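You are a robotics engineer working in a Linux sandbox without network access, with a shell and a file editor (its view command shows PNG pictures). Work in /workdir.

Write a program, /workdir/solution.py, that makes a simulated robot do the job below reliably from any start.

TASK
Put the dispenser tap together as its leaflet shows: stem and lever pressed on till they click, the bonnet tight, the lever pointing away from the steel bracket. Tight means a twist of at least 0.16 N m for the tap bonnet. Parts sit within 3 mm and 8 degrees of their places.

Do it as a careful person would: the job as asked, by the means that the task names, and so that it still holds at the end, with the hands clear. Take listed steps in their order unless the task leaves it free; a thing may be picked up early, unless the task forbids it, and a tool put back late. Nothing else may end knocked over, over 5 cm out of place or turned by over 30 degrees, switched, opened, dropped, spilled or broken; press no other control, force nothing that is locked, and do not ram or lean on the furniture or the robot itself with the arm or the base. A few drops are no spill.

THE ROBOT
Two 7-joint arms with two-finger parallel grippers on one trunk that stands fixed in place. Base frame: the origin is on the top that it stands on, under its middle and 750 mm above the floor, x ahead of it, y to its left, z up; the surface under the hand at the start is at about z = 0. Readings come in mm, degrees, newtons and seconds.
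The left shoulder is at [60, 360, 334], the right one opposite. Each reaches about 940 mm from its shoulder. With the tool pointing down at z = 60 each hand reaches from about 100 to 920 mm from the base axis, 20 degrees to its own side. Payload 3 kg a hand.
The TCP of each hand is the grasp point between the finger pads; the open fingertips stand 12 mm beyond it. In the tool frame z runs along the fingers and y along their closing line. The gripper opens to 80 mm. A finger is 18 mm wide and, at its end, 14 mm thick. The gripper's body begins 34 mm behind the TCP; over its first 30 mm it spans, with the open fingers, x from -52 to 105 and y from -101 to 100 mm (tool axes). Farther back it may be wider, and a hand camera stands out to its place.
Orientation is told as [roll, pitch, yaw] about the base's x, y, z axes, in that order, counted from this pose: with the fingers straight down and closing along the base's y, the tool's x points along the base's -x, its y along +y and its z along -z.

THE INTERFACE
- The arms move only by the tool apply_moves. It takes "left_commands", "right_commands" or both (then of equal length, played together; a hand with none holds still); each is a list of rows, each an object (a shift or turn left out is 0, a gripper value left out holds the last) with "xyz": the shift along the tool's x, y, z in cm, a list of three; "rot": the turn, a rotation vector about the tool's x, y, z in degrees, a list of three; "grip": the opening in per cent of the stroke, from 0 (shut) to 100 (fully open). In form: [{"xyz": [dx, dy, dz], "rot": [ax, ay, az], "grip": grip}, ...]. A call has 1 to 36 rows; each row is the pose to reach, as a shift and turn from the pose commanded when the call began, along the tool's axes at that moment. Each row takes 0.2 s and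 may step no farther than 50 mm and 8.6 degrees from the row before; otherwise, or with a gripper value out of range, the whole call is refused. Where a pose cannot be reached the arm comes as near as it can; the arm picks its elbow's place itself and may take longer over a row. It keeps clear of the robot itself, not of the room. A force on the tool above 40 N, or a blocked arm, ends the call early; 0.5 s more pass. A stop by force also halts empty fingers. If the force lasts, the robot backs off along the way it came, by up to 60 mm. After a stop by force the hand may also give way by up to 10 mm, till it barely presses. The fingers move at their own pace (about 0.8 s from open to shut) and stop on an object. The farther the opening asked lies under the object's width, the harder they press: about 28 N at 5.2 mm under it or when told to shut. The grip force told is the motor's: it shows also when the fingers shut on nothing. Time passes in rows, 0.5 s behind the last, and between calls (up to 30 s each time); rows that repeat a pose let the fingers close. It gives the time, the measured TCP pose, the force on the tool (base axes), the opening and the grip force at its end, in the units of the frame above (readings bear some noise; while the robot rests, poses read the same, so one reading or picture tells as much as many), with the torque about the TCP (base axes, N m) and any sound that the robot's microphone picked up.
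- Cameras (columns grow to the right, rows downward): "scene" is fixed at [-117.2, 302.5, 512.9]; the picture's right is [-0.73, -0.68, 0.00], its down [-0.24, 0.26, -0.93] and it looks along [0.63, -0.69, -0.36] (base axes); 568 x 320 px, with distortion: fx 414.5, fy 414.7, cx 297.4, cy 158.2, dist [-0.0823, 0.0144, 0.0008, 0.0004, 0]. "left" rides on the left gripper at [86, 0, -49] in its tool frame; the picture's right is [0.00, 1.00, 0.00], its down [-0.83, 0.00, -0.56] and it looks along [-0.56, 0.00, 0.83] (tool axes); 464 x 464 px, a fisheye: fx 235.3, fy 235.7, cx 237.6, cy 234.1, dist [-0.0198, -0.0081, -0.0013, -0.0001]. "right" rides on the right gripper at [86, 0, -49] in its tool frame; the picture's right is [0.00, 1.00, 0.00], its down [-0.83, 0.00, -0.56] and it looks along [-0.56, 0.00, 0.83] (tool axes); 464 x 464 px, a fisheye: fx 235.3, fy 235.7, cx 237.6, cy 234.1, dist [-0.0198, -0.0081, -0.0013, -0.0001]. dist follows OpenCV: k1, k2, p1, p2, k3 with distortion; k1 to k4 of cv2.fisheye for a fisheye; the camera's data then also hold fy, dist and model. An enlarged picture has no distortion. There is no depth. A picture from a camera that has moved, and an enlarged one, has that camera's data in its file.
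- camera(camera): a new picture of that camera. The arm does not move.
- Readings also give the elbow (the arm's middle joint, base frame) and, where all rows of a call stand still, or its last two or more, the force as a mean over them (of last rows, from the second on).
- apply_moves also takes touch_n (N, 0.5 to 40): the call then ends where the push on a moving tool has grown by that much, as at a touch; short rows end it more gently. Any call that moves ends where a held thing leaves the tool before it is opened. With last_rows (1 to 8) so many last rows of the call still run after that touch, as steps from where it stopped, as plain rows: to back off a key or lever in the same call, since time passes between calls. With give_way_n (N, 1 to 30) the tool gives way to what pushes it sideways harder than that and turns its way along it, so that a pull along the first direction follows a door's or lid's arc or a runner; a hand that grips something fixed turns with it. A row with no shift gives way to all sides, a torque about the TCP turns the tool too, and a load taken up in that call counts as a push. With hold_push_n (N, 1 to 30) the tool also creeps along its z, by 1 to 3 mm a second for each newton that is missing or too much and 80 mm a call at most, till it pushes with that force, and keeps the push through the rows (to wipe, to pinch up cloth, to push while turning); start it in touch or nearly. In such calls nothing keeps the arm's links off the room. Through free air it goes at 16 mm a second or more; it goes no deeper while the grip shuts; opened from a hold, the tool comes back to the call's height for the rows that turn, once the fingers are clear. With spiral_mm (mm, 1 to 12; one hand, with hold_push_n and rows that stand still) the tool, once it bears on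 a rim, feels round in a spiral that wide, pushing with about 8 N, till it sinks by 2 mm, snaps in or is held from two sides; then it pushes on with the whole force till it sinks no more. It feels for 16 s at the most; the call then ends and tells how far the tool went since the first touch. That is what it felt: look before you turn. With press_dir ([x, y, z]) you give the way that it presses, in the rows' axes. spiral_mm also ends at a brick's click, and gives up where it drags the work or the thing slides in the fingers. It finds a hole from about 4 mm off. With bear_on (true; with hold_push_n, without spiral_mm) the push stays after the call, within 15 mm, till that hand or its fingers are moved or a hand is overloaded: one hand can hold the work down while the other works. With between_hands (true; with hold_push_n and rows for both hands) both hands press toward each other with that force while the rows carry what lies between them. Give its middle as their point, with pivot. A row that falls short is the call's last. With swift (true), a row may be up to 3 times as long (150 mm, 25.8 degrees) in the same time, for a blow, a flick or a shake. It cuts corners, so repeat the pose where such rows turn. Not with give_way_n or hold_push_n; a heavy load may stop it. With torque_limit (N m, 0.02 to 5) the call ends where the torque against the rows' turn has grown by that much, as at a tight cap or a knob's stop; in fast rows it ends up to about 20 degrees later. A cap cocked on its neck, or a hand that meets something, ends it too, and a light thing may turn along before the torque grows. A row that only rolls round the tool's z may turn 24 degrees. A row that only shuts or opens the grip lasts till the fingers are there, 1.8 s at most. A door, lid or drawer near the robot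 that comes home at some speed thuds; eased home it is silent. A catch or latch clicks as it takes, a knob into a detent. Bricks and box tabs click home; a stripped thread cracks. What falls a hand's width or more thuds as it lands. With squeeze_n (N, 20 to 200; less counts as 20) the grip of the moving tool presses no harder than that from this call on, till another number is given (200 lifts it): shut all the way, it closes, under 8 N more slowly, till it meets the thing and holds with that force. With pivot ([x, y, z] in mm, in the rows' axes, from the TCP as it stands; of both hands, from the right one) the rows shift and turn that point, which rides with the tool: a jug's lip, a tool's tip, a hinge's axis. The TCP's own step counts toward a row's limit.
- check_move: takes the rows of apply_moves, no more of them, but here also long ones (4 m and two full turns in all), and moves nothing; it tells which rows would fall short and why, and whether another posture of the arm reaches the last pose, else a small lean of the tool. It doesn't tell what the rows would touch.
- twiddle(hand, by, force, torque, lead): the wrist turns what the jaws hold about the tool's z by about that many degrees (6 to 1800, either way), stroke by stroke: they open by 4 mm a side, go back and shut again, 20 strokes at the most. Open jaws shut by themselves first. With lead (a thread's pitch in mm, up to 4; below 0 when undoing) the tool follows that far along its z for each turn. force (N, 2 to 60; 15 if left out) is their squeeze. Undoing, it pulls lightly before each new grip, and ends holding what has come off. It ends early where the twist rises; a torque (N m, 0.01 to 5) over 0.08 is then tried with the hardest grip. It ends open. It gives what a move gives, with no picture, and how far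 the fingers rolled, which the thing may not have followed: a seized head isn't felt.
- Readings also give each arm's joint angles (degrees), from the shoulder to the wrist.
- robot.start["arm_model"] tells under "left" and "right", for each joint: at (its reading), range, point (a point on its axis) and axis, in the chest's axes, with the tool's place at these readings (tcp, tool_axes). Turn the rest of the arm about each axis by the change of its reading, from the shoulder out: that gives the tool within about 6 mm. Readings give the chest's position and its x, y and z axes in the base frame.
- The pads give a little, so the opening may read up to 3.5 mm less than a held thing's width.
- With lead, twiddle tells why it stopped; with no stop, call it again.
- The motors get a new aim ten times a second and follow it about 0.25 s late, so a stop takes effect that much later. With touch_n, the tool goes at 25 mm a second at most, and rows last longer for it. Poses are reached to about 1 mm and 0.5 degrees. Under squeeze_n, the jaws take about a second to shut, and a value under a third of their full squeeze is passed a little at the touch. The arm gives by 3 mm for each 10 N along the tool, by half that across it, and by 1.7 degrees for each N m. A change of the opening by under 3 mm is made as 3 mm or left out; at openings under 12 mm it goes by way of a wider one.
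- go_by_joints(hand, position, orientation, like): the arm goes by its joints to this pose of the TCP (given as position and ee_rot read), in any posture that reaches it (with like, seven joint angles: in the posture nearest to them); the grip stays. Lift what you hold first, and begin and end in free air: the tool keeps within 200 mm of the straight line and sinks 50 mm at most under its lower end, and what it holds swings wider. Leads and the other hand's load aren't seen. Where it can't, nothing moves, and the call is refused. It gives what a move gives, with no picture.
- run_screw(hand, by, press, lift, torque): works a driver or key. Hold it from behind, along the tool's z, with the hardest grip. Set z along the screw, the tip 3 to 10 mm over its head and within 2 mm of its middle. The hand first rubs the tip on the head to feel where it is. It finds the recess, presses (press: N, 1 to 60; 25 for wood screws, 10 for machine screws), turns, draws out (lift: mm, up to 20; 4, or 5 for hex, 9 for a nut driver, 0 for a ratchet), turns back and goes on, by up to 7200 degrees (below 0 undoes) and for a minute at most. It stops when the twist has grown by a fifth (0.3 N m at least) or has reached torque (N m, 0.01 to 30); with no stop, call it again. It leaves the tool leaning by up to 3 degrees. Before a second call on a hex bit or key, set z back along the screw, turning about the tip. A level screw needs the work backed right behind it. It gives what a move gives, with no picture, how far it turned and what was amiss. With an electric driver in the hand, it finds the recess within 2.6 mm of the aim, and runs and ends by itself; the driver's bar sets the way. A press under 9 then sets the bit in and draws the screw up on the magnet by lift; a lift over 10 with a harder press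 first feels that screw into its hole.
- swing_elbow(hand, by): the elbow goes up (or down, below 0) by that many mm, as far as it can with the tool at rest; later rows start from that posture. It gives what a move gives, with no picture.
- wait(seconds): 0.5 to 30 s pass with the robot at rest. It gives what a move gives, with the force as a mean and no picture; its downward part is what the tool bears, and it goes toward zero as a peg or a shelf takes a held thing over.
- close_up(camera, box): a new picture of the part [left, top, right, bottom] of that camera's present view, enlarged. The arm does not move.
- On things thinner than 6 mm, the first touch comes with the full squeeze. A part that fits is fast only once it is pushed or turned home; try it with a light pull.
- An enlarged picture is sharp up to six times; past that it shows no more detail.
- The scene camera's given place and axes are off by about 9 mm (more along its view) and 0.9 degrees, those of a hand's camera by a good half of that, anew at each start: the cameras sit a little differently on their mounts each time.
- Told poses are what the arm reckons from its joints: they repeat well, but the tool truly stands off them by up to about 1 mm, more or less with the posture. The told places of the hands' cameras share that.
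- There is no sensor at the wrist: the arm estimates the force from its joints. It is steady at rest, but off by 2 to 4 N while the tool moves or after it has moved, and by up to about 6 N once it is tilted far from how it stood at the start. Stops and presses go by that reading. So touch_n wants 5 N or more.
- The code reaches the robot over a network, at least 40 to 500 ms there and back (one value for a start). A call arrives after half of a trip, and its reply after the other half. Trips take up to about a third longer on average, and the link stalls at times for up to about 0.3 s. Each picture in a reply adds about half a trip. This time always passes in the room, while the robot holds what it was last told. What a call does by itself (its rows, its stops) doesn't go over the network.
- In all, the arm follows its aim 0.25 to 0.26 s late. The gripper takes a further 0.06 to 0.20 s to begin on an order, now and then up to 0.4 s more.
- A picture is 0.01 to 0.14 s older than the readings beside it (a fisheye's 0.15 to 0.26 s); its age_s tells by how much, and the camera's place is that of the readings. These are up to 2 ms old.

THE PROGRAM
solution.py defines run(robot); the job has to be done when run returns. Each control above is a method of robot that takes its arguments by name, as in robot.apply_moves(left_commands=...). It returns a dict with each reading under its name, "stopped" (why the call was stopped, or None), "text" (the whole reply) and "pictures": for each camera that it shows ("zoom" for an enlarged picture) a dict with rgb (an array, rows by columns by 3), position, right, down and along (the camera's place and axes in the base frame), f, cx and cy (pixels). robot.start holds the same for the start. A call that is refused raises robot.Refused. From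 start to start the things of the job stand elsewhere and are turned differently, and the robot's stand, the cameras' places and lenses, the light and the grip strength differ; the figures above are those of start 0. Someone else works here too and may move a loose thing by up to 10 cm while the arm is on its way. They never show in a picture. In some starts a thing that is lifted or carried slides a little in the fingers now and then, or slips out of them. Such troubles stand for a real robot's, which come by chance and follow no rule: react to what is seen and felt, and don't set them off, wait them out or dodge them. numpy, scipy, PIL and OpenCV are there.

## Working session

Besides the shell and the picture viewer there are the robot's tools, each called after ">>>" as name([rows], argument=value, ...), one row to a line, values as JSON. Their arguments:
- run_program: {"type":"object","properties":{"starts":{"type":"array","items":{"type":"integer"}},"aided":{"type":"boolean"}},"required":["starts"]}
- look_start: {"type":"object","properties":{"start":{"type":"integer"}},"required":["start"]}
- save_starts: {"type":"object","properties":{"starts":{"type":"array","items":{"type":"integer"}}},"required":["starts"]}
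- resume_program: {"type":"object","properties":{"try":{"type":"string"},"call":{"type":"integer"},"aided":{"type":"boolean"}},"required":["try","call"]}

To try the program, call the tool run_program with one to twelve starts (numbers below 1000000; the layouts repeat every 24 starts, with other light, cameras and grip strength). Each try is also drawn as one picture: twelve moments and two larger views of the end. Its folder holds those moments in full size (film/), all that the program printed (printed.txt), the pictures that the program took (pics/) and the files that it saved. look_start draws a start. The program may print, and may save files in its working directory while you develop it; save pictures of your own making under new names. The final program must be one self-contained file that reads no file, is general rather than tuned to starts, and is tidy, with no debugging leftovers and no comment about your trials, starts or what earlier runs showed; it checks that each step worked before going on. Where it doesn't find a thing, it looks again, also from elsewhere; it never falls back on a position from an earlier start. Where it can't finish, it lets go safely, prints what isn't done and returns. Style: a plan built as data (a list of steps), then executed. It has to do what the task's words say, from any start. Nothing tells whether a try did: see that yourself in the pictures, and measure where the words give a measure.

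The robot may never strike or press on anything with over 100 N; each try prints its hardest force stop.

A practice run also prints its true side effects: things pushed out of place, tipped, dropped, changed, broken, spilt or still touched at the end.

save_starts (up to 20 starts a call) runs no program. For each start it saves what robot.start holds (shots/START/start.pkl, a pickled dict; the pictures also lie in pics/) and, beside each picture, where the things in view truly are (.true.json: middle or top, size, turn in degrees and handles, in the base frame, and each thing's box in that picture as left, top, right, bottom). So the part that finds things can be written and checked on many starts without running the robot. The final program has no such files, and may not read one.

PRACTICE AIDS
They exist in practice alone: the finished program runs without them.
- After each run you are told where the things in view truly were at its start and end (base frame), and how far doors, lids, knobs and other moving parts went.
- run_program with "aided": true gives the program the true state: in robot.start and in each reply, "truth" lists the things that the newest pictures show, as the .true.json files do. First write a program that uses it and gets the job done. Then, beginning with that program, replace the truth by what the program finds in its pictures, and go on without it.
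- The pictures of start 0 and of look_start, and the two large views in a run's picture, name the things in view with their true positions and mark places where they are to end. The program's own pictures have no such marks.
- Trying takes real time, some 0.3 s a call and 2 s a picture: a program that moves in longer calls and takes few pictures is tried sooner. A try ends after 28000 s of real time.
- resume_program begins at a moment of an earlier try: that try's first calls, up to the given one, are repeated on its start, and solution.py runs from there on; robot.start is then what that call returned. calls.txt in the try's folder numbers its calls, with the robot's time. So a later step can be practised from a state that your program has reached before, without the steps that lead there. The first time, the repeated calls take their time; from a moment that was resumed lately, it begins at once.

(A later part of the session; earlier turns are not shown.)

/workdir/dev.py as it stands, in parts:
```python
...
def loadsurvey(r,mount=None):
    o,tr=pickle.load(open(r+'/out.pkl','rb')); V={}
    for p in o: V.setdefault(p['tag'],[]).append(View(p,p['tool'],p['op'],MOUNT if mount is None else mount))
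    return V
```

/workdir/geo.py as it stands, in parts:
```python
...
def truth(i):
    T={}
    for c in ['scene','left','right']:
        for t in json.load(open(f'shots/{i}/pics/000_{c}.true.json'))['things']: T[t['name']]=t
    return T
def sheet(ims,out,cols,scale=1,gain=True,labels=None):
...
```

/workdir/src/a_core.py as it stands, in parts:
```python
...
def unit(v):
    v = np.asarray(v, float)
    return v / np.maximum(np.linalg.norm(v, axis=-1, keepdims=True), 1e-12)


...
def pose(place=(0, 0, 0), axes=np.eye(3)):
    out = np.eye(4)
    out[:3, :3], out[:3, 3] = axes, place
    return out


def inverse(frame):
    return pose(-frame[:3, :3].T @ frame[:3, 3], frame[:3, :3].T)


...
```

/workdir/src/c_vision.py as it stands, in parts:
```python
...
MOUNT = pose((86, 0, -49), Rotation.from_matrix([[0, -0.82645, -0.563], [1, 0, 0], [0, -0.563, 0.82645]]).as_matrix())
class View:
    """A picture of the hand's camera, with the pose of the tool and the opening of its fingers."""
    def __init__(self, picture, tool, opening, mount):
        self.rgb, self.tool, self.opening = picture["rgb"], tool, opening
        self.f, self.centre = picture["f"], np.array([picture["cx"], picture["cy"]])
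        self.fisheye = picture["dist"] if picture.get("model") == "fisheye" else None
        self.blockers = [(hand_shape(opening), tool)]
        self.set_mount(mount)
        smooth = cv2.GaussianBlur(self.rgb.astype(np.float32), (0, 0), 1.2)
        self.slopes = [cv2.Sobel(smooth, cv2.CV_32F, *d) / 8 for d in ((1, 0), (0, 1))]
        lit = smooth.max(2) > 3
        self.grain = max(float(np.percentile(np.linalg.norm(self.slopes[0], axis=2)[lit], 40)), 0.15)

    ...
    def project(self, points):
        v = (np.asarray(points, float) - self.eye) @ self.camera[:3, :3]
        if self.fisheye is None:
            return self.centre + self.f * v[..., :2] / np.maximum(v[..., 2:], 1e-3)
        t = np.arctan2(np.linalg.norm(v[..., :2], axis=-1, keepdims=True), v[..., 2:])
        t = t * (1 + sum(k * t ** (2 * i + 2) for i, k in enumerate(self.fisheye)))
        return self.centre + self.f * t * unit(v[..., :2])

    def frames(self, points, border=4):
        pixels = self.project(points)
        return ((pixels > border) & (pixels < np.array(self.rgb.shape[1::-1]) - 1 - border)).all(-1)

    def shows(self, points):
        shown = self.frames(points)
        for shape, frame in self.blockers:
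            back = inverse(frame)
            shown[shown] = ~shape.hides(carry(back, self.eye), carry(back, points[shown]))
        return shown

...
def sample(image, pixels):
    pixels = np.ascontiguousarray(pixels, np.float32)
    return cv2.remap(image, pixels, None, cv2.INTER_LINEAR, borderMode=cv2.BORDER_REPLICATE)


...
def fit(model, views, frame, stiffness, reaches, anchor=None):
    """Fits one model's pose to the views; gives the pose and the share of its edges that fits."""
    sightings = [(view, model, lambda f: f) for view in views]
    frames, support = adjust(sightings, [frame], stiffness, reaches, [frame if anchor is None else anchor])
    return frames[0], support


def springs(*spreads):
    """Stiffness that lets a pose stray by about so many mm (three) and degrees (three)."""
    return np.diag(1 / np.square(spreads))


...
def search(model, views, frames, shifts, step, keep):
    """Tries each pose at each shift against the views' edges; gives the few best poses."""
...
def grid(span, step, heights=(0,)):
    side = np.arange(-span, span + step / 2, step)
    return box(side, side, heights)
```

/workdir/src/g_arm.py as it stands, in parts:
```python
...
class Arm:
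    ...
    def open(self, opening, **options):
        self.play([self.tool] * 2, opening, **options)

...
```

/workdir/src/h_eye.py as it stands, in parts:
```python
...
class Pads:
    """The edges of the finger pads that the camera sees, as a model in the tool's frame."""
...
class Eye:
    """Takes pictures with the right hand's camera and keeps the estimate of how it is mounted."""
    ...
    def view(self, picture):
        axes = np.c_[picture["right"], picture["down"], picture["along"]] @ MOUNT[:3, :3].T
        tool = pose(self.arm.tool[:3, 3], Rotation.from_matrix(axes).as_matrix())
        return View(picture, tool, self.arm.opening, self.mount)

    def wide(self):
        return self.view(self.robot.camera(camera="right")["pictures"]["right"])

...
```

>>> run_program(starts=[36,37,38,39,40,41,42,43,44,45,46,47])

```text
start 36: the program ran to its end; ended at 21 s after 34 calls; force stops 0; side effects: none; picture: runs/013_start36/film.png
truly, at the start (base frame, mm): seal cup middle [405.0, -179.0, 10.0], turned -180.0 degrees; tap spring middle [231.0, -212.0, 6.0], turned 132.0 degrees; valve stem middle [490.0, -363.0, 6.0], turned -100.0 degrees; tap bonnet middle [402.0, -428.0, 19.0], turned 159.0 degrees; blue tap lever middle [262.0, -459.0, 10.0], turned 97.0 degrees; mill spindle middle [403.0, 5.0, 68.0], turned -90.0 degrees; tap parts board middle [331.0, -433.0, 13.0], turned -89.0 degrees; dispenser tap leaflet middle [636.0, -307.0, 133.0], turned -91.0 degrees; spring collar middle [403.0, 59.0, 18.0], turned -90.0 degrees; mill spring middle [403.0, 113.0, 20.0], turned -90.0 degrees; domed nut middle [346.0, 2.0, 23.0], turned -90.0 degrees; thumb nut middle [346.0, 56.0, 21.0], turned -90.0 degrees; grind ring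 middle [406.0, 167.0, 21.0], turned -90.0 degrees; hand mill leaflet middle [642.0, 330.0, 133.0], turned -90.0 degrees; thumb nut middle [346.0, 109.0, 21.0], turned -90.0 degrees
truly, at the end (base frame, mm): seal cup middle [405.0, -179.0, 10.0], turned -180.0 degrees; tap spring middle [231.0, -212.0, 6.0], turned 132.0 degrees; valve stem middle [490.0, -363.0, 6.0], turned -100.0 degrees; tap bonnet middle [402.0, -428.0, 19.0], turned 159.0 degrees; blue tap lever middle [262.0, -459.0, 10.0], turned 97.0 degrees; dispenser tap leaflet middle [636.0, -307.0, 133.0], turned -91.0 degrees; tap parts board middle [331.0, -433.0, 13.0], turned -89.0 degrees; hand mill leaflet middle [642.0, 330.0, 133.0], turned -90.0 degrees; mill case middle [333.0, 300.0, 69.0], turned -90.0 degrees; grind ring middle [406.0, 167.0, 21.0], turned -90.0 degrees; mill spring middle [403.0, 113.0, 20.0], turned -90.0 degrees; cone burr middle [342.0, 165.0, 23.0], turned -90.0 degrees; mill spindle middle [403.0, 5.0, 68.0], turned -90.0 degrees; thumb nut middle [346.0, 109.0, 21.0], turned -90.0 degrees; spring collar middle [403.0, 59.0, 18.0], turned -90.0 degrees; ring burr middle [423.0, 455.0, 9.0], turned -90.0 degrees

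start 37: the program ran to its end; ended at 26 s after 34 calls; force stops 0; side effects: none; picture: runs/013_start37/film.png
truly, at the start (base frame, mm): seal cup middle [236.0, -264.0, 10.0], turned -133.0 degrees; tap spring middle [300.0, -515.0, 6.0], turned -139.0 degrees; valve stem middle [412.0, -242.0, 6.0], turned 175.0 degrees; tap bonnet middle [439.0, -496.0, 10.0], turned -41.0 degrees; blue tap lever middle [258.0, -411.0, 6.0], turned -116.0 degrees; dispenser tap leaflet middle [596.0, -290.0, 133.0], turned -94.0 degrees; mill spindle middle [403.0, 5.0, 68.0], turned -90.0 degrees; tap parts board middle [348.0, -395.0, 13.0], turned -90.0 degrees; spring collar middle [403.0, 59.0, 18.0], turned -90.0 degrees; domed nut middle [346.0, 2.0, 23.0], turned -90.0 degrees; thumb nut middle [346.0, 56.0, 21.0], turned -90.0 degrees; mill spring middle [403.0, 113.0, 20.0], turned -90.0 degrees; crank knob middle [290.0, 30.0, 29.0], turned -90.0 degrees; mill parts board middle [348.0, 85.0, 11.0], turned -90.0 degrees; thumb nut middle [346.0, 109.0, 21.0], turned -90.0 degrees; grind ring middle [406.0, 167.0, 21.0], turned -90.0 degrees
truly, at the end (base frame, mm): seal cup middle [236.0, -264.0, 10.0], turned -133.0 degrees; tap spring middle [300.0, -515.0, 6.0], turned -139.0 degrees; valve stem middle [412.0, -242.0, 6.0], turned 175.0 degrees; tap bonnet middle [439.0, -496.0, 10.0], turned -41.0 degrees; blue tap lever middle [258.0, -411.0, 6.0], turned -116.0 degrees; dispenser tap leaflet middle [596.0, -290.0, 133.0], turned -94.0 degrees; tap parts board middle [348.0, -395.0, 13.0], turned -90.0 degrees; hand mill leaflet middle [642.0, 330.0, 133.0], turned -90.0 degrees; mill case middle [333.0, 300.0, 69.0], turned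 -90.0 degrees; grind ring middle [406.0, 167.0, 21.0], turned -90.0 degrees; mill spring middle [403.0, 113.0, 20.0], turned -90.0 degrees; cone burr middle [342.0, 165.0, 23.0], turned -90.0 degrees; mill spindle middle [403.0, 5.0, 68.0], turned -90.0 degrees; thumb nut middle [346.0, 109.0, 21.0], turned -90.0 degrees; spring collar middle [403.0, 59.0, 18.0], turned -90.0 degrees

start 38: the program ran to its end; ended at 16 s after 34 calls; force stops 0; side effects: none; picture: runs/013_start38/film.png
truly, at the start (base frame, mm): seal cup middle [372.0, -508.0, 10.0], turned -160.0 degrees; tap spring middle [263.0, -251.0, 6.0], turned 86.0 degrees; valve stem middle [252.0, -431.0, 6.0], turned -59.0 degrees; tap bonnet middle [242.0, -340.0, 10.0], turned 165.0 degrees; blue tap lever middle [448.0, -470.0, 6.0], turned 165.0 degrees; mill spindle middle [403.0, 5.0, 68.0], turned -90.0 degrees; tap parts board middle [371.0, -384.0, 13.0], turned -84.0 degrees; domed nut middle [346.0, 2.0, 23.0], turned -90.0 degrees; dispenser tap leaflet middle [610.0, -320.0, 133.0], turned -90.0 degrees; spring collar middle [403.0, 59.0, 18.0], turned -90.0 degrees; thumb nut middle [346.0, 56.0, 21.0], turned -90.0 degrees; crank knob middle [290.0, 30.0, 29.0], turned -90.0 degrees; mill spring middle [403.0, 113.0, 20.0], turned -90.0 degrees; thumb nut middle [346.0, 109.0, 21.0], turned -90.0 degrees; mill parts board middle [348.0, 85.0, 11.0], turned -90.0 degrees; grind ring middle [406.0, 167.0, 21.0], turned -90.0 degrees
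truly, at the end (base frame, mm): seal cup middle [372.0, -508.0, 10.0], turned -160.0 degrees; tap spring middle [263.0, -251.0, 6.0], turned 86.0 degrees; valve stem middle [252.0, -431.0, 6.0], turned -59.0 degrees; tap bonnet middle [242.0, -340.0, 10.0], turned 165.0 degrees; blue tap lever middle [448.0, -470.0, 6.0], turned 165.0 degrees; dispenser tap leaflet middle [610.0, -320.0, 133.0], turned -90.0 degrees; tap parts board middle [371.0, -384.0, 13.0], turned -84.0 degrees; hand mill leaflet middle [642.0, 330.0, 133.0], turned -90.0 degrees; mill case middle [333.0, 300.0, 69.0], turned -90.0 degrees; grind ring middle [406.0, 167.0, 21.0], turned -90.0 degrees; mill spring middle [403.0, 113.0, 20.0], turned -90.0 degrees; cone burr middle [342.0, 165.0, 23.0], turned -90.0 degrees; mill spindle middle [403.0, 5.0, 68.0], turned -90.0 degrees; thumb nut middle [346.0, 109.0, 21.0], turned -90.0 degrees; spring collar middle [403.0, 59.0, 18.0], turned -90.0 degrees; ring burr middle [423.0, 455.0, 9.0], turned -90.0 degrees

start 39: the program ran to its end; ended at 17 s after 34 calls; force stops 0; side effects: none; picture: runs/013_start39/film.png
truly, at the start (base frame, mm): seal cup middle [417.0, -382.0, 10.0], turned 98.0 degrees; tap spring middle [452.0, -232.0, 6.0], turned 79.0 degrees; valve stem middle [448.0, -270.0, 6.0], turned -126.0 degrees; tap bonnet middle [389.0, -504.0, 10.0], turned 6.0 degrees; blue tap lever middle [228.0, -359.0, 20.0], turned 47.0 degrees; dispenser tap leaflet middle [629.0, -257.0, 133.0], turned -88.0 degrees; mill spindle middle [403.0, 5.0, 68.0], turned -90.0 degrees; tap parts board middle [254.0, -369.0, 13.0], turned -115.0 degrees; spring collar middle [403.0, 59.0, 18.0], turned -90.0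 degrees; domed nut middle [346.0, 2.0, 23.0], turned -90.0 degrees; thumb nut middle [346.0, 56.0, 21.0], turned -90.0 degrees; mill spring middle [403.0, 113.0, 20.0], turned -90.0 degrees; crank knob middle [290.0, 30.0, 29.0], turned -90.0 degrees; mill parts board middle [348.0, 85.0, 11.0], turned -90.0 degrees; thumb nut middle [346.0, 109.0, 21.0], turned -90.0 degrees; grind ring middle [406.0, 167.0, 21.0], turned -90.0 degrees
truly, at the end (base frame, mm): seal cup middle [417.0, -382.0, 10.0], turned 98.0 degrees; tap spring middle [452.0, -232.0, 6.0], turned 79.0 degrees; valve stem middle [448.0, -270.0, 6.0], turned -126.0 degrees; tap bonnet middle [389.0, -504.0, 10.0], turned 6.0 degrees; blue tap lever middle [228.0, -359.0, 20.0], turned 47.0 degrees; dispenser tap leaflet middle [629.0, -257.0, 133.0], turned -88.0 degrees; hand mill leaflet middle [642.0, 330.0, 133.0], turned -90.0 degrees; tap parts board middle [254.0, -369.0, 13.0], turned -115.0 degrees; mill case middle [333.0, 300.0, 69.0], turned -90.0 degrees; grind ring middle [406.0, 167.0, 21.0], turned -90.0 degrees; mill spring middle [403.0, 113.0, 20.0], turned -90.0 degrees; cone burr middle [342.0, 165.0, 23.0], turned -90.0 degrees; mill spindle middle [403.0, 5.0, 68.0], turned -90.0 degrees; thumb nut middle [346.0, 109.0, 21.0], turned -90.0 degrees; spring collar middle [403.0, 59.0, 18.0], turned -90.0 degrees; ring burr middle [423.0, 455.0, 9.0], turned -90.0 degrees

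start 40: the program ran to its end; ended at 33 s after 34 calls; force stops 0; side effects: none; picture: runs/013_start40/film.png
truly, at the start (base frame, mm): seal cup middle [279.0, -174.0, 10.0], turned 60.0 degrees; tap spring middle [449.0, -449.0, 6.0], turned 170.0 degrees; valve stem middle [401.0, -292.0, 6.0], turned -19.0 degrees; tap bonnet middle [209.0, -291.0, 24.0], turned -17.0 degrees; blue tap lever middle [442.0, -391.0, 6.0], turned -46.0 degrees; mill spindle middle [403.0, 5.0, 68.0], turned -90.0 degrees; dispenser tap leaflet middle [616.0, -295.0, 133.0], turned -87.0 degrees; spring collar middle [403.0, 59.0, 18.0], turned -90.0 degrees; tap parts board middle [254.0, -356.0, 13.0], turned -82.0 degrees; domed nut middle [346.0, 2.0, 23.0], turned -90.0 degrees; mill spring middle [403.0, 113.0, 20.0], turned -90.0 degrees; thumb nut middle [346.0, 56.0, 21.0], turned -90.0 degrees; grind ring middle [406.0, 167.0, 21.0], turned -90.0 degrees; thumb nut middle [346.0, 109.0, 21.0], turned -90.0 degrees; mill parts board middle [348.0, 85.0, 11.0], turned -90.0 degrees; crank knob middle [290.0, 30.0, 29.0], turned -90.0 degrees
truly, at the end (base frame, mm): seal cup middle [279.0, -174.0, 10.0], turned 60.0 degrees; tap spring middle [449.0, -449.0, 6.0], turned 170.0 degrees; valve stem middle [401.0, -292.0, 6.0], turned -19.0 degrees; tap bonnet middle [209.0, -291.0, 24.0], turned -17.0 degrees; blue tap lever middle [442.0, -391.0, 6.0], turned -46.0 degrees; dispenser tap leaflet middle [616.0, -295.0, 133.0], turned -87.0 degrees; hand mill leaflet middle [642.0, 330.0, 133.0], turned -90.0 degrees; tap parts board middle [254.0, -356.0, 13.0], turned -82.0 degrees; mill case middle [333.0, 300.0, 69.0], turned -90.0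 degrees; grind ring middle [406.0, 167.0, 21.0], turned -90.0 degrees; mill spring middle [403.0, 113.0, 20.0], turned -90.0 degrees; cone burr middle [342.0, 165.0, 23.0], turned -90.0 degrees; mill spindle middle [403.0, 5.0, 68.0], turned -90.0 degrees; thumb nut middle [346.0, 109.0, 21.0], turned -90.0 degrees; spring collar middle [403.0, 59.0, 18.0], turned -90.0 degrees; ring burr middle [423.0, 455.0, 9.0], turned -90.0 degrees

start 41: the program ran to its end; ended at 19 s after 34 calls; force stops 0; side effects: none; picture: runs/013_start41/film.png
truly, at the start (base frame, mm): seal cup middle [376.0, -460.0, 10.0], turned 117.0 degrees; tap spring middle [477.0, -285.0, 6.0], turned 28.0 degrees; valve stem middle [341.0, -501.0, 6.0], turned 27.0 degrees; tap bonnet middle [339.0, -337.0, 10.0], turned -163.0 degrees; blue tap lever middle [293.0, -436.0, 10.0], turned 169.0 degrees; dispenser tap leaflet middle [621.0, -243.0, 133.0], turned -89.0 degrees; mill spindle middle [403.0, 5.0, 68.0], turned -90.0 degrees; tap parts board middle [253.0, -354.0, 13.0], turned -61.0 degrees; spring collar middle [403.0, 59.0, 18.0], turned -90.0 degrees; domed nut middle [346.0, 2.0, 23.0], turned -90.0 degrees; thumb nut middle [346.0, 56.0, 21.0], turned -90.0 degrees; mill spring middle [403.0, 113.0, 20.0], turned -90.0 degrees; crank knob middle [290.0, 30.0, 29.0], turned -90.0 degrees; thumb nut middle [346.0, 109.0, 21.0], turned -90.0 degrees; mill parts board middle [348.0, 85.0, 11.0], turned -90.0 degrees; grind ring middle [406.0, 167.0, 21.0], turned -90.0 degrees
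truly, at the end (base frame, mm): seal cup middle [376.0, -460.0, 10.0], turned 117.0 degrees; tap spring middle [477.0, -285.0, 6.0], turned 28.0 degrees; valve stem middle [341.0, -501.0, 6.0], turned 27.0 degrees; tap bonnet middle [339.0, -337.0, 10.0], turned -163.0 degrees; blue tap lever middle [293.0, -436.0, 10.0], turned 169.0 degrees; dispenser tap leaflet middle [621.0, -243.0, 133.0], turned -89.0 degrees; hand mill leaflet middle [642.0, 330.0, 133.0], turned -90.0 degrees; tap parts board middle [253.0, -354.0, 13.0], turned -61.0 degrees; mill case middle [333.0, 300.0, 69.0], turned -90.0 degrees; grind ring middle [406.0, 167.0, 21.0], turned -90.0 degrees; mill spring middle [403.0, 113.0, 20.0], turned -90.0 degrees; cone burr middle [342.0, 165.0, 23.0], turned -90.0 degrees; mill spindle middle [403.0, 5.0, 68.0], turned -90.0 degrees; thumb nut middle [346.0, 109.0, 21.0], turned -90.0 degrees; spring collar middle [403.0, 59.0, 18.0], turned -90.0 degrees; ring burr middle [423.0, 455.0, 9.0], turned -90.0 degrees

start 42: the program ran to its end; ended at 22 s after 34 calls; force stops 0; side effects: none; picture: runs/013_start42/film.png
truly, at the start (base frame, mm): seal cup middle [416.0, -250.0, 10.0], turned 121.0 degrees; tap spring middle [452.0, -306.0, 6.0], turned 17.0 degrees; valve stem middle [502.0, -493.0, 6.0], turned -42.0 degrees; tap bonnet middle [455.0, -356.0, 10.0], turned 55.0 degrees; blue tap lever middle [394.0, -483.0, 10.0], turned -169.0 degrees; dispenser tap leaflet middle [601.0, -229.0, 133.0], turned -88.0 degrees; mill spindle middle [403.0, 5.0, 68.0], turned -90.0 degrees; spring collar middle [403.0, 59.0, 18.0], turned -90.0 degrees; domed nut middle [346.0, 2.0, 23.0], turned -90.0 degrees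; tap parts board middle [348.0, -395.0, 13.0], turned -90.0 degrees; thumb nut middle [346.0, 56.0, 21.0], turned -90.0 degrees; mill spring middle [403.0, 113.0, 20.0], turned -90.0 degrees; crank knob middle [290.0, 30.0, 29.0], turned -90.0 degrees; mill parts board middle [348.0, 85.0, 11.0], turned -90.0 degrees; thumb nut middle [346.0, 109.0, 21.0], turned -90.0 degrees; grind ring middle [406.0, 167.0, 21.0], turned -90.0 degrees
truly, at the end (base frame, mm): seal cup middle [416.0, -250.0, 10.0], turned 121.0 degrees; tap spring middle [452.0, -306.0, 6.0], turned 17.0 degrees; valve stem middle [502.0, -493.0, 6.0], turned -42.0 degrees; tap bonnet middle [455.0, -356.0, 10.0], turned 55.0 degrees; blue tap lever middle [394.0, -483.0, 10.0], turned -169.0 degrees; dispenser tap leaflet middle [601.0, -229.0, 133.0], turned -88.0 degrees; tap parts board middle [348.0, -395.0, 13.0], turned -90.0 degrees; hand mill leaflet middle [642.0, 330.0, 133.0], turned -90.0 degrees; mill case middle [333.0, 300.0, 69.0], turned -90.0 degrees; grind ring middle [406.0, 167.0, 21.0], turned -90.0 degrees; mill spring middle [403.0, 113.0, 20.0], turned -90.0 degrees; cone burr middle [342.0, 165.0, 23.0], turned -90.0 degrees; mill spindle middle [403.0, 5.0, 68.0], turned -90.0 degrees; thumb nut middle [346.0, 109.0, 21.0], turned -90.0 degrees; spring collar middle [403.0, 59.0, 18.0], turned -90.0 degrees

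start 43: the program ran to its end; ended at 35 s after 34 calls; force stops 0; side effects: none; picture: runs/013_start43/film.png
truly, at the start (base frame, mm): seal cup middle [223.0, -265.0, 10.0], turned 140.0 degrees; tap spring middle [361.0, -506.0, 20.0], turned -78.0 degrees; valve stem middle [217.0, -522.0, 6.0], turned -17.0 degrees; tap bonnet middle [420.0, -424.0, 10.0], turned -34.0 degrees; blue tap lever middle [256.0, -604.0, 6.0], turned 140.0 degrees; mill spindle middle [353.0, -95.0, 68.0], turned -90.0 degrees; tap parts board middle [310.0, -490.0, 13.0], turned -88.0 degrees; dispenser tap leaflet middle [567.0, -390.0, 133.0], turned -91.0 degrees; mill spring middle [353.0, 13.0, 20.0], turned -90.0 degrees; hand mill leaflet middle [592.0, 230.0, 133.0], turned -90.0 degrees; spring collar middle [353.0, -41.0, 18.0], turned -90.0 degrees; grind ring middle [356.0, 67.0, 21.0], turned -90.0 degrees; thumb nut middle [296.0, 9.0, 21.0], turned -90.0 degrees; thumb nut middle [296.0, -44.0, 21.0], turned -90.0 degrees; domed nut middle [296.0, -98.0, 23.0], turned -90.0 degrees; mill parts board middle [298.0, -15.0, 11.0], turned -90.0 degrees
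truly, at the end (base frame, mm): seal cup middle [223.0, -265.0, 10.0], turned 140.0 degrees; tap spring middle [361.0, -506.0, 20.0], turned -78.0 degrees; valve stem middle [217.0, -522.0, 6.0], turned -17.0 degrees; tap bonnet middle [420.0, -424.0, 10.0], turned -34.0 degrees; blue tap lever middle [256.0, -604.0, 6.0], turned 140.0 degrees; dispenser tap leaflet middle [567.0, -390.0, 133.0], turned -91.0 degrees; hand mill leaflet middle [592.0, 230.0, 133.0], turned -90.0 degrees; tap parts board middle [310.0, -490.0, 13.0], turned -88.0 degrees; mill spindle middle [353.0, -95.0, 68.0], turned -90.0 degrees; mill case middle [283.0, 200.0, 69.0], turned -90.0 degrees; ring burr middle [373.0, 355.0, 9.0], turned -90.0 degrees; domed nut middle [296.0, -98.0, 23.0], turned -90.0 degrees; grind ring middle [356.0, 67.0, 21.0], turned -90.0 degrees

start 44: the program ran to its end; ended at 37 s after 34 calls; force stops 0; side effects: none; picture: runs/013_start44/film.png
truly, at the start (base frame, mm): seal cup middle [437.0, -226.0, 10.0], turned 168.0 degrees; tap spring middle [416.0, -273.0, 6.0], turned 120.0 degrees; valve stem middle [430.0, -485.0, 6.0], turned -165.0 degrees; tap bonnet middle [245.0, -405.0, 10.0], turned 95.0 degrees; blue tap lever middle [343.0, -507.0, 6.0], turned -135.0 degrees; dispenser tap leaflet middle [604.0, -220.0, 133.0], turned -100.0 degrees; mill spindle middle [403.0, 5.0, 68.0], turned -90.0 degrees; tap parts board middle [348.0, -395.0, 13.0], turned -90.0 degrees; spring collar middle [403.0, 59.0, 18.0], turned -90.0 degrees; mill spring middle [403.0, 113.0, 20.0], turned -90.0 degrees; domed nut middle [346.0, 2.0, 23.0], turned -90.0 degrees; thumb nut middle [346.0, 56.0, 21.0], turned -90.0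 degrees; grind ring middle [406.0, 167.0, 21.0], turned -90.0 degrees; thumb nut middle [346.0, 109.0, 21.0], turned -90.0 degrees; mill parts board middle [348.0, 85.0, 11.0], turned -90.0 degrees; crank knob middle [290.0, 30.0, 29.0], turned -90.0 degrees
truly, at the end (base frame, mm): seal cup middle [437.0, -226.0, 10.0], turned 168.0 degrees; tap spring middle [416.0, -273.0, 6.0], turned 120.0 degrees; valve stem middle [430.0, -485.0, 6.0], turned -165.0 degrees; tap bonnet middle [245.0, -405.0, 10.0], turned 95.0 degrees; blue tap lever middle [343.0, -507.0, 6.0], turned -135.0 degrees; dispenser tap leaflet middle [604.0, -220.0, 133.0], turned -100.0 degrees; tap parts board middle [348.0, -395.0, 13.0], turned -90.0 degrees; hand mill leaflet middle [642.0, 330.0, 133.0], turned -90.0 degrees; mill case middle [333.0, 300.0, 69.0], turned -90.0 degrees; grind ring middle [406.0, 167.0, 21.0], turned -90.0 degrees; mill spring middle [403.0, 113.0, 20.0], turned -90.0 degrees; cone burr middle [342.0, 165.0, 23.0], turned -90.0 degrees; mill spindle middle [403.0, 5.0, 68.0], turned -90.0 degrees; thumb nut middle [346.0, 109.0, 21.0], turned -90.0 degrees; spring collar middle [403.0, 59.0, 18.0], turned -90.0 degrees; ring burr middle [423.0, 455.0, 9.0], turned -90.0 degrees

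start 45: the program ran to its end; ended at 28 s after 34 calls; force stops 0; side effects: none; picture: runs/013_start45/film.png
truly, at the start (base frame, mm): seal cup middle [198.0, -214.0, 10.0], turned -80.0 degrees; tap spring middle [447.0, -208.0, 6.0], turned -158.0 degrees; valve stem middle [450.0, -426.0, 6.0], turned 15.0 degrees; tap bonnet middle [368.0, -336.0, 24.0], turned -136.0 degrees; blue tap lever middle [308.0, -268.0, 6.0], turned 54.0 degrees; tap parts board middle [352.0, -394.0, 13.0], turned -89.0 degrees; mill spindle middle [403.0, 5.0, 68.0], turned -90.0 degrees; dispenser tap leaflet middle [594.0, -285.0, 133.0], turned -84.0 degrees; spring collar middle [403.0, 59.0, 18.0], turned -90.0 degrees; mill spring middle [403.0, 113.0, 20.0], turned -90.0 degrees; domed nut middle [346.0, 2.0, 23.0], turned -90.0 degrees; thumb nut middle [346.0, 56.0, 21.0], turned -90.0 degrees; grind ring middle [406.0, 167.0, 21.0], turned -90.0 degrees; thumb nut middle [346.0, 109.0, 21.0], turned -90.0 degrees; mill parts board middle [348.0, 85.0, 11.0], turned -90.0 degrees; hand mill leaflet middle [642.0, 330.0, 133.0], turned -90.0 degrees
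truly, at the end (base frame, mm): seal cup middle [198.0, -214.0, 10.0], turned -80.0 degrees; tap spring middle [447.0, -208.0, 6.0], turned -158.0 degrees; valve stem middle [450.0, -426.0, 6.0], turned 15.0 degrees; tap bonnet middle [368.0, -336.0, 24.0], turned -136.0 degrees; blue tap lever middle [308.0, -268.0, 6.0], turned 54.0 degrees; dispenser tap leaflet middle [594.0, -285.0, 133.0], turned -84.0 degrees; tap parts board middle [352.0, -394.0, 13.0], turned -89.0 degrees; hand mill leaflet middle [642.0, 330.0, 133.0], turned -90.0 degrees; mill case middle [333.0, 300.0, 69.0], turned -90.0 degrees; grind ring middle [406.0, 167.0, 21.0], turned -90.0 degrees; mill spring middle [403.0, 113.0, 20.0], turned -90.0 degrees; cone burr middle [342.0, 165.0, 23.0], turned -90.0 degrees; mill spindle middle [403.0, 5.0, 68.0], turned -90.0 degrees; thumb nut middle [346.0, 109.0, 21.0], turned -90.0 degrees; spring collar middle [403.0, 59.0, 18.0], turned -90.0 degrees; ring burr middle [423.0, 455.0, 9.0], turned -90.0 degrees

start 46: the program ran to its end; ended at 17 s after 34 calls; force stops 0; side effects: none; picture: runs/013_start46/film.png
truly, at the start (base frame, mm): seal cup middle [425.0, -309.0, 10.0], turned 1.0 degrees; tap spring middle [420.0, -616.0, 6.0], turned 156.0 degrees; valve stem middle [437.0, -502.0, 6.0], turned -36.0 degrees; tap bonnet middle [270.0, -608.0, 10.0], turned -149.0 degrees; blue tap lever middle [327.0, -357.0, 7.0], turned 154.0 degrees; mill spindle middle [403.0, -95.0, 68.0], turned -90.0 degrees; mill spring middle [403.0, 13.0, 20.0], turned -90.0 degrees; spring collar middle [403.0, -41.0, 18.0], turned -90.0 degrees; grind ring middle [406.0, 67.0, 21.0], turned -90.0 degrees; thumb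 nut middle [346.0, 9.0, 21.0], turned -90.0 degrees; thumb nut middle [346.0, -44.0, 21.0], turned -90.0 degrees; tap parts board middle [348.0, -495.0, 13.0], turned -90.0 degrees; mill parts board middle [348.0, -15.0, 11.0], turned -90.0 degrees; cone burr middle [342.0, 65.0, 23.0], turned -90.0 degrees; domed nut middle [346.0, -98.0, 23.0], turned -90.0 degrees; dispenser tap leaflet middle [577.0, -336.0, 133.0], turned -86.0 degrees
truly, at the end (base frame, mm): seal cup middle [425.0, -309.0, 10.0], turned 1.0 degrees; tap spring middle [420.0, -616.0, 6.0], turned 156.0 degrees; valve stem middle [437.0, -502.0, 6.0], turned -36.0 degrees; tap bonnet middle [270.0, -608.0, 10.0], turned -149.0 degrees; blue tap lever middle [327.0, -357.0, 7.0], turned 154.0 degrees; dispenser tap leaflet middle [577.0, -336.0, 133.0], turned -86.0 degrees; tap parts board middle [348.0, -495.0, 13.0], turned -90.0 degrees; hand mill leaflet middle [642.0, 230.0, 133.0], turned -90.0 degrees; mill spindle middle [403.0, -95.0, 68.0], turned -90.0 degrees; mill case middle [333.0, 200.0, 69.0], turned -90.0 degrees; ring burr middle [423.0, 355.0, 9.0], turned -90.0 degrees; domed nut middle [346.0, -98.0, 23.0], turned -90.0 degrees; grind ring middle [406.0, 67.0, 21.0], turned -90.0 degrees; cone burr middle [342.0, 65.0, 23.0], turned -90.0 degrees

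start 47: the program ran to its end; ended at 27 s after 34 calls; force stops 0; side effects: none; picture: runs/013_start47/film.png
truly, at the start (base frame, mm): seal cup middle [401.0, -511.0, 10.0], turned -46.0 degrees; tap spring middle [402.0, -360.0, 20.0], turned -157.0 degrees; valve stem middle [241.0, -302.0, 6.0], turned -57.0 degrees; tap bonnet middle [258.0, -466.0, 10.0], turned 4.0 degrees; blue tap lever middle [239.0, -414.0, 6.0], turned -96.0 degrees; dispenser tap leaflet middle [542.0, -268.0, 133.0], turned -86.0 degrees; mill spindle middle [403.0, 5.0, 68.0], turned -90.0 degrees; spring collar middle [403.0, 59.0, 18.0], turned -90.0 degrees; domed nut middle [346.0, 2.0, 23.0], turned -90.0 degrees; tap parts board middle [348.0, -395.0, 13.0], turned -90.0 degrees; thumb nut middle [346.0, 56.0, 21.0], turned -90.0 degrees; mill spring middle [403.0, 113.0, 20.0], turned -90.0 degrees; crank knob middle [290.0, 30.0, 29.0], turned -90.0 degrees; mill parts board middle [348.0, 85.0, 11.0], turned -90.0 degrees; thumb nut middle [346.0, 109.0, 21.0], turned -90.0 degrees; grind ring middle [406.0, 167.0, 21.0], turned -90.0 degrees
truly, at the end (base frame, mm): seal cup middle [401.0, -511.0, 10.0], turned -46.0 degrees; tap spring middle [402.0, -360.0, 20.0], turned -157.0 degrees; valve stem middle [241.0, -302.0, 6.0], turned -57.0 degrees; tap bonnet middle [258.0, -466.0, 10.0], turned 4.0 degrees; blue tap lever middle [239.0, -414.0, 6.0], turned -96.0 degrees; dispenser tap leaflet middle [542.0, -268.0, 133.0], turned -86.0 degrees; tap parts board middle [348.0, -395.0, 13.0], turned -90.0 degrees; hand mill leaflet middle [642.0, 330.0, 133.0], turned -90.0 degrees; mill case middle [333.0, 300.0, 69.0], turned -90.0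 degrees; grind ring middle [406.0, 167.0, 21.0], turned -90.0 degrees; mill spring middle [403.0, 113.0, 20.0], turned -90.0 degrees; cone burr middle [342.0, 165.0, 23.0], turned -90.0 degrees; mill spindle middle [403.0, 5.0, 68.0], turned -90.0 degrees; thumb nut middle [346.0, 109.0, 21.0], turned -90.0 degrees; spring collar middle [403.0, 59.0, 18.0], turned -90.0 degrees
```

```bash
cd /workdir; rm -rf runs/011_* runs/01[23]_*/pics runs/01[23]_*/film; cat >> dev.py <<'E'
_LF=[(637,-391,-89),(607,-359,-80),(568,-400,-83),(624,-409,-86),(599,-202,-88),(607,-305,-90),(617,-472,-98),(608,-225,-100),(645,-400,-89),(635,-456,-92),(581,-241,-82),(623,-368,-85),(636,-307,-91),(596,-290,-94),(610,-320,-90),(629,-257,-88),(616,-295,-87),(621,-243,-89),(601,-229,-88),(567,-390,-91),(604,-220,-100),(594,-285,-84),(577,-336,-86),(542,-268,-86)]
TN={'seal cup':'seal cup','stem':'valve stem','spring':'tap spring','bonnet':'tap bonnet','lever':'blue tap lever'}
def tr(i):
    i%=24; T=truth(i); o={k:np.array(T[v]['centre']) for k,v in TN.items()}
    b={6:(387,-628,-82),11:(248,-503,-65)}.get(i) or (*T['tap parts board']['centre'][:2],T['tap parts board']['yaw'])
    m=T['mill parts board']['centre']; o['tap']=np.array([m[0]-9.4,m[1]-300,0]); o['wall']=m[1]-635; o['board']=np.array(b); o['leaflet']=np.array(_LF[i])
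    return o
SUR=sorted(glob.glob('/workdir/runs/01[23]_start*'),key=lambda r:int(r.split('start')[1]))
E
cat >> src/h_eye.py <<'E'

    def place_by_pads(self, views):
        """Finds where the camera sits from pictures of the fingers; gives the share of their edges that fits."""
        local = [View(view.picture, np.eye(4), view.opening, MOUNT) for view in views]
        sight = unit(-MOUNT[:3, 3])
        sideways = grid(9, 0.9) @ np.array([Y, np.cross(sight, Y), sight])
        found = search(Pads(), local, [pose(sight * d) for d in range(-21, 22, 2)], sideways, 0.9, 4)
        frame, support = max((fit(Pads(), local, f, springs(20, 20, 20, 0.01, 0.01, 0.01), [2, 1.2, 0.8, 0.5, 0.4])
                              for f in found), key=lambda result: result[1])
        self.mount = inverse(frame) @ MOUNT
        return support
E
sed -i 's/self.rgb, self.tool, self.opening = picture\["rgb"\], tool, opening/self.picture, self.rgb, self.tool, self.opening = picture, picture["rgb"], tool, opening/' src/c_vision.py
cat > t1.py <<'E'
from dev import *
import time
ims=[];M={}
for i,r in enumerate(SUR):
    V=loadsurvey(r); e=Eye.__new__(Eye); t=time.time()
    s=e.place_by_pads(V['pads']); a=e.mount[:3,3]-MOUNT[:3,3]
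    s2=e.place_by_pads(V['pads0']+V['pads1']+V['pads2']); b=e.mount[:3,3]-MOUNT[:3,3]
    print(i,round(s,2),round(s2,2),a,b-a,round(time.time()-t,1),[round(v.grain,2) for v in V['pads']]); M[i]=e.mount
pickle.dump(M,open('v/mounts.pkl','wb'))
E
python3 t1.py
```

```text
0 0.96 0.99 [-3.94 -1.56  2.47] [-0.01  0.03  0.03] 0.6 [0.45, 0.42]
1 0.99 0.99 [-3.69  3.62  3.55] [-0.03 -0.01  0.02] 0.7 [0.29, 0.27]
2 0.98 0.98 [ 0.81  2.89 -0.18] [ 0.1   0.03 -0.04] 0.6 [0.5, 0.48]
3 0.97 0.99 [-3.5   1.84  3.29] [-0.02  0.03  0.01] 0.6 [0.32, 0.29]
4 0.98 0.99 [ 0.26 -2.41  4.35] [ 0.03 -0.02  0.  ] 0.7 [0.38, 0.37]
5 0.73 0.73 [ 2.95  5.83 -7.75] [-0.05 -0.    0.18] 0.6 [0.4, 0.39]
6 0.99 1.0 [ 0.74  0.73 -1.94] [-0.03  0.01  0.03] 0.6 [0.39, 0.36]
7 0.99 0.97 [ 1.69  1.89 -1.63] [-0.08  0.01  0.05] 0.6 [0.3, 0.29]
8 0.99 0.99 [ 5.96 -2.93 -1.19] [-0.06  0.03  0.04] 0.6 [0.65, 0.66]
9 0.99 0.99 [5.15 3.28 0.74] [-0.1   0.05  0.04] 0.6 [0.49, 0.49]
10 0.99 0.99 [-8.95  3.61  7.36] [0.   0.01 0.01] 0.5 [0.38, 0.36]
11 0.99 1.0 [  1.58   5.84 -13.37] [ 0.07  0.07 -0.04] 0.6 [0.42, 0.4]
12 0.97 0.96 [-6.85 -3.2  12.23] [-0.03 -0.    0.05] 0.6 [0.25, 0.26]
13 0.69 0.6 [-0.37  0.37  3.44] [ 0.02  0.01 -0.09] 0.5 [0.38, 0.39]
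14 0.99 0.96 [-2.51 -2.08  2.64] [-0.04 -0.    0.02] 0.6 [0.36, 0.36]
15 0.6 0.53 [-5.82 -3.45  5.43] [-0.05  0.01 -0.09] 0.6 [0.7, 0.67]
16 0.89 0.88 [ 4.7   0.3  -6.92] [ 0.05  0.02 -0.03] 0.6 [0.29, 0.29]
17 0.98 0.99 [ 2.53  0.3  -5.04] [-0.01 -0.    0.02] 0.6 [0.36, 0.36]
18 0.99 0.97 [ 1.5   2.54 -3.91] [-0.14 -0.05  0.07] 0.6 [0.56, 0.53]
19 0.98 0.98 [-8.61  2.45  5.64] [ 0.05  0.02 -0.02] 0.6 [0.43, 0.41]
20 1.0 0.99 [ 1.18 -2.25  5.36] [-0.07  0.    0.04] 0.6 [0.51, 0.5]
21 0.96 0.97 [ 3.23  3.51 -0.91] [-0.05  0.02  0.07] 0.6 [0.37, 0.35]
22 0.99 0.97 [ 3.64 -4.38 -8.47] [-0.06 -0.03  0.05] 0.6 [0.27, 0.26]
23 0.99 0.99 [ 4.65 -0.54 -9.95] [ 0.18  0.03 -0.12] 0.6 [0.28, 0.27]
```

```bash
cd /workdir; cat > src/i_survey.py <<'E'


# ---------------------------------------------------------------- surveying the table

# Where the camera stands, what it looks at, and how it is turned.
STATIONS = (((290, -240, 400), (330, -340, 0), 25), ((270, -350, 400), (330, -440, 0), -20),
            ((450, -380, 400), (340, -400, 0), 0))
TILES, TILE_HALF = list(itertools.product((-0.62, 0, 0.62), (-0.35, 0.27))), 0.36
# Maps of the table have one cell to the millimetre, rows along x and columns along y.
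MAP_CORNER, MAP_SIZE = np.array([60, -820]), (600, 860)


def map_points(height, step=1):
    x, y = np.meshgrid(*[c + np.arange(0, n, step) for c, n in zip(MAP_CORNER, MAP_SIZE)], indexing="ij")
    return np.dstack([x, y, np.full(x.shape, height)]).astype(float)


def enlarged(coarse):
    """A map of every fifth cell, drawn out to all cells."""
    cells = (map_points(0)[..., 1::-1] - MAP_CORNER[::-1]) / 5
    return sample(coarse.astype(np.float32), cells)


def top_view(station, height):
    """What a station's pictures show of the level at that height: colours, and where there are any."""
    wide, *tiles = station
    points = map_points(height, 5)
    coarse = sample(wide.rgb, wide.project(points)).astype(float) + 1
    total, weight = np.zeros(MAP_SIZE + (3,), np.float32), np.full(MAP_SIZE, 1e-6, np.float32)
    for tile in tiles:
        pixels, inside = tile.project(points), tile.frames(points)
        if inside.sum() < 100:
            continue
        gain = np.median(coarse[inside] / (sample(tile.rgb, pixels)[inside] + 1.0), axis=0)
        pixels = enlarged(np.clip(pixels, -500, 1000))
        share = np.clip(np.minimum(pixels, len(tile.rgb) - 1 - pixels).min(2), 0, 40)
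        total += sample(tile.rgb, pixels) * (share[..., None] * gain).astype(np.float32)
        weight += share
    wide_shows = wide.shows(map_points(height, 5).reshape(-1, 3)).reshape(points.shape[:2])
    shown = (weight > 2) & (enlarged(ndimage.binary_erosion(wide_shows, iterations=3, border_value=1)) > 0.99)
    return total / weight[..., None], shown
E
cat >> dev.py <<'E'
def stations(i,mount=None):
    V=loadsurvey(SUR[i],pickle.load(open('/workdir/v/mounts.pkl','rb'))[i] if mount is None else mount)
    return [V[f'wide{k}']+V[f'tile{k}'] for k in range(3)],V
E
cat > t1.py <<'E'
from dev import *
import time
ims=[]
for i in (9,13,18):
    S,V=stations(i); t=time.time()
    for s in S:
        im,ok=top_view(s,0); ims.append((im*(0.3+0.7*ok[...,None]))[::-1,::-1])
    print(time.time()-t)
sheet(ims,'v/m1.png',3,scale=0.62)
E
python3 t1.py
```

```text
1.0988490581512451
0.9125204086303711
0.9339072704315186
```

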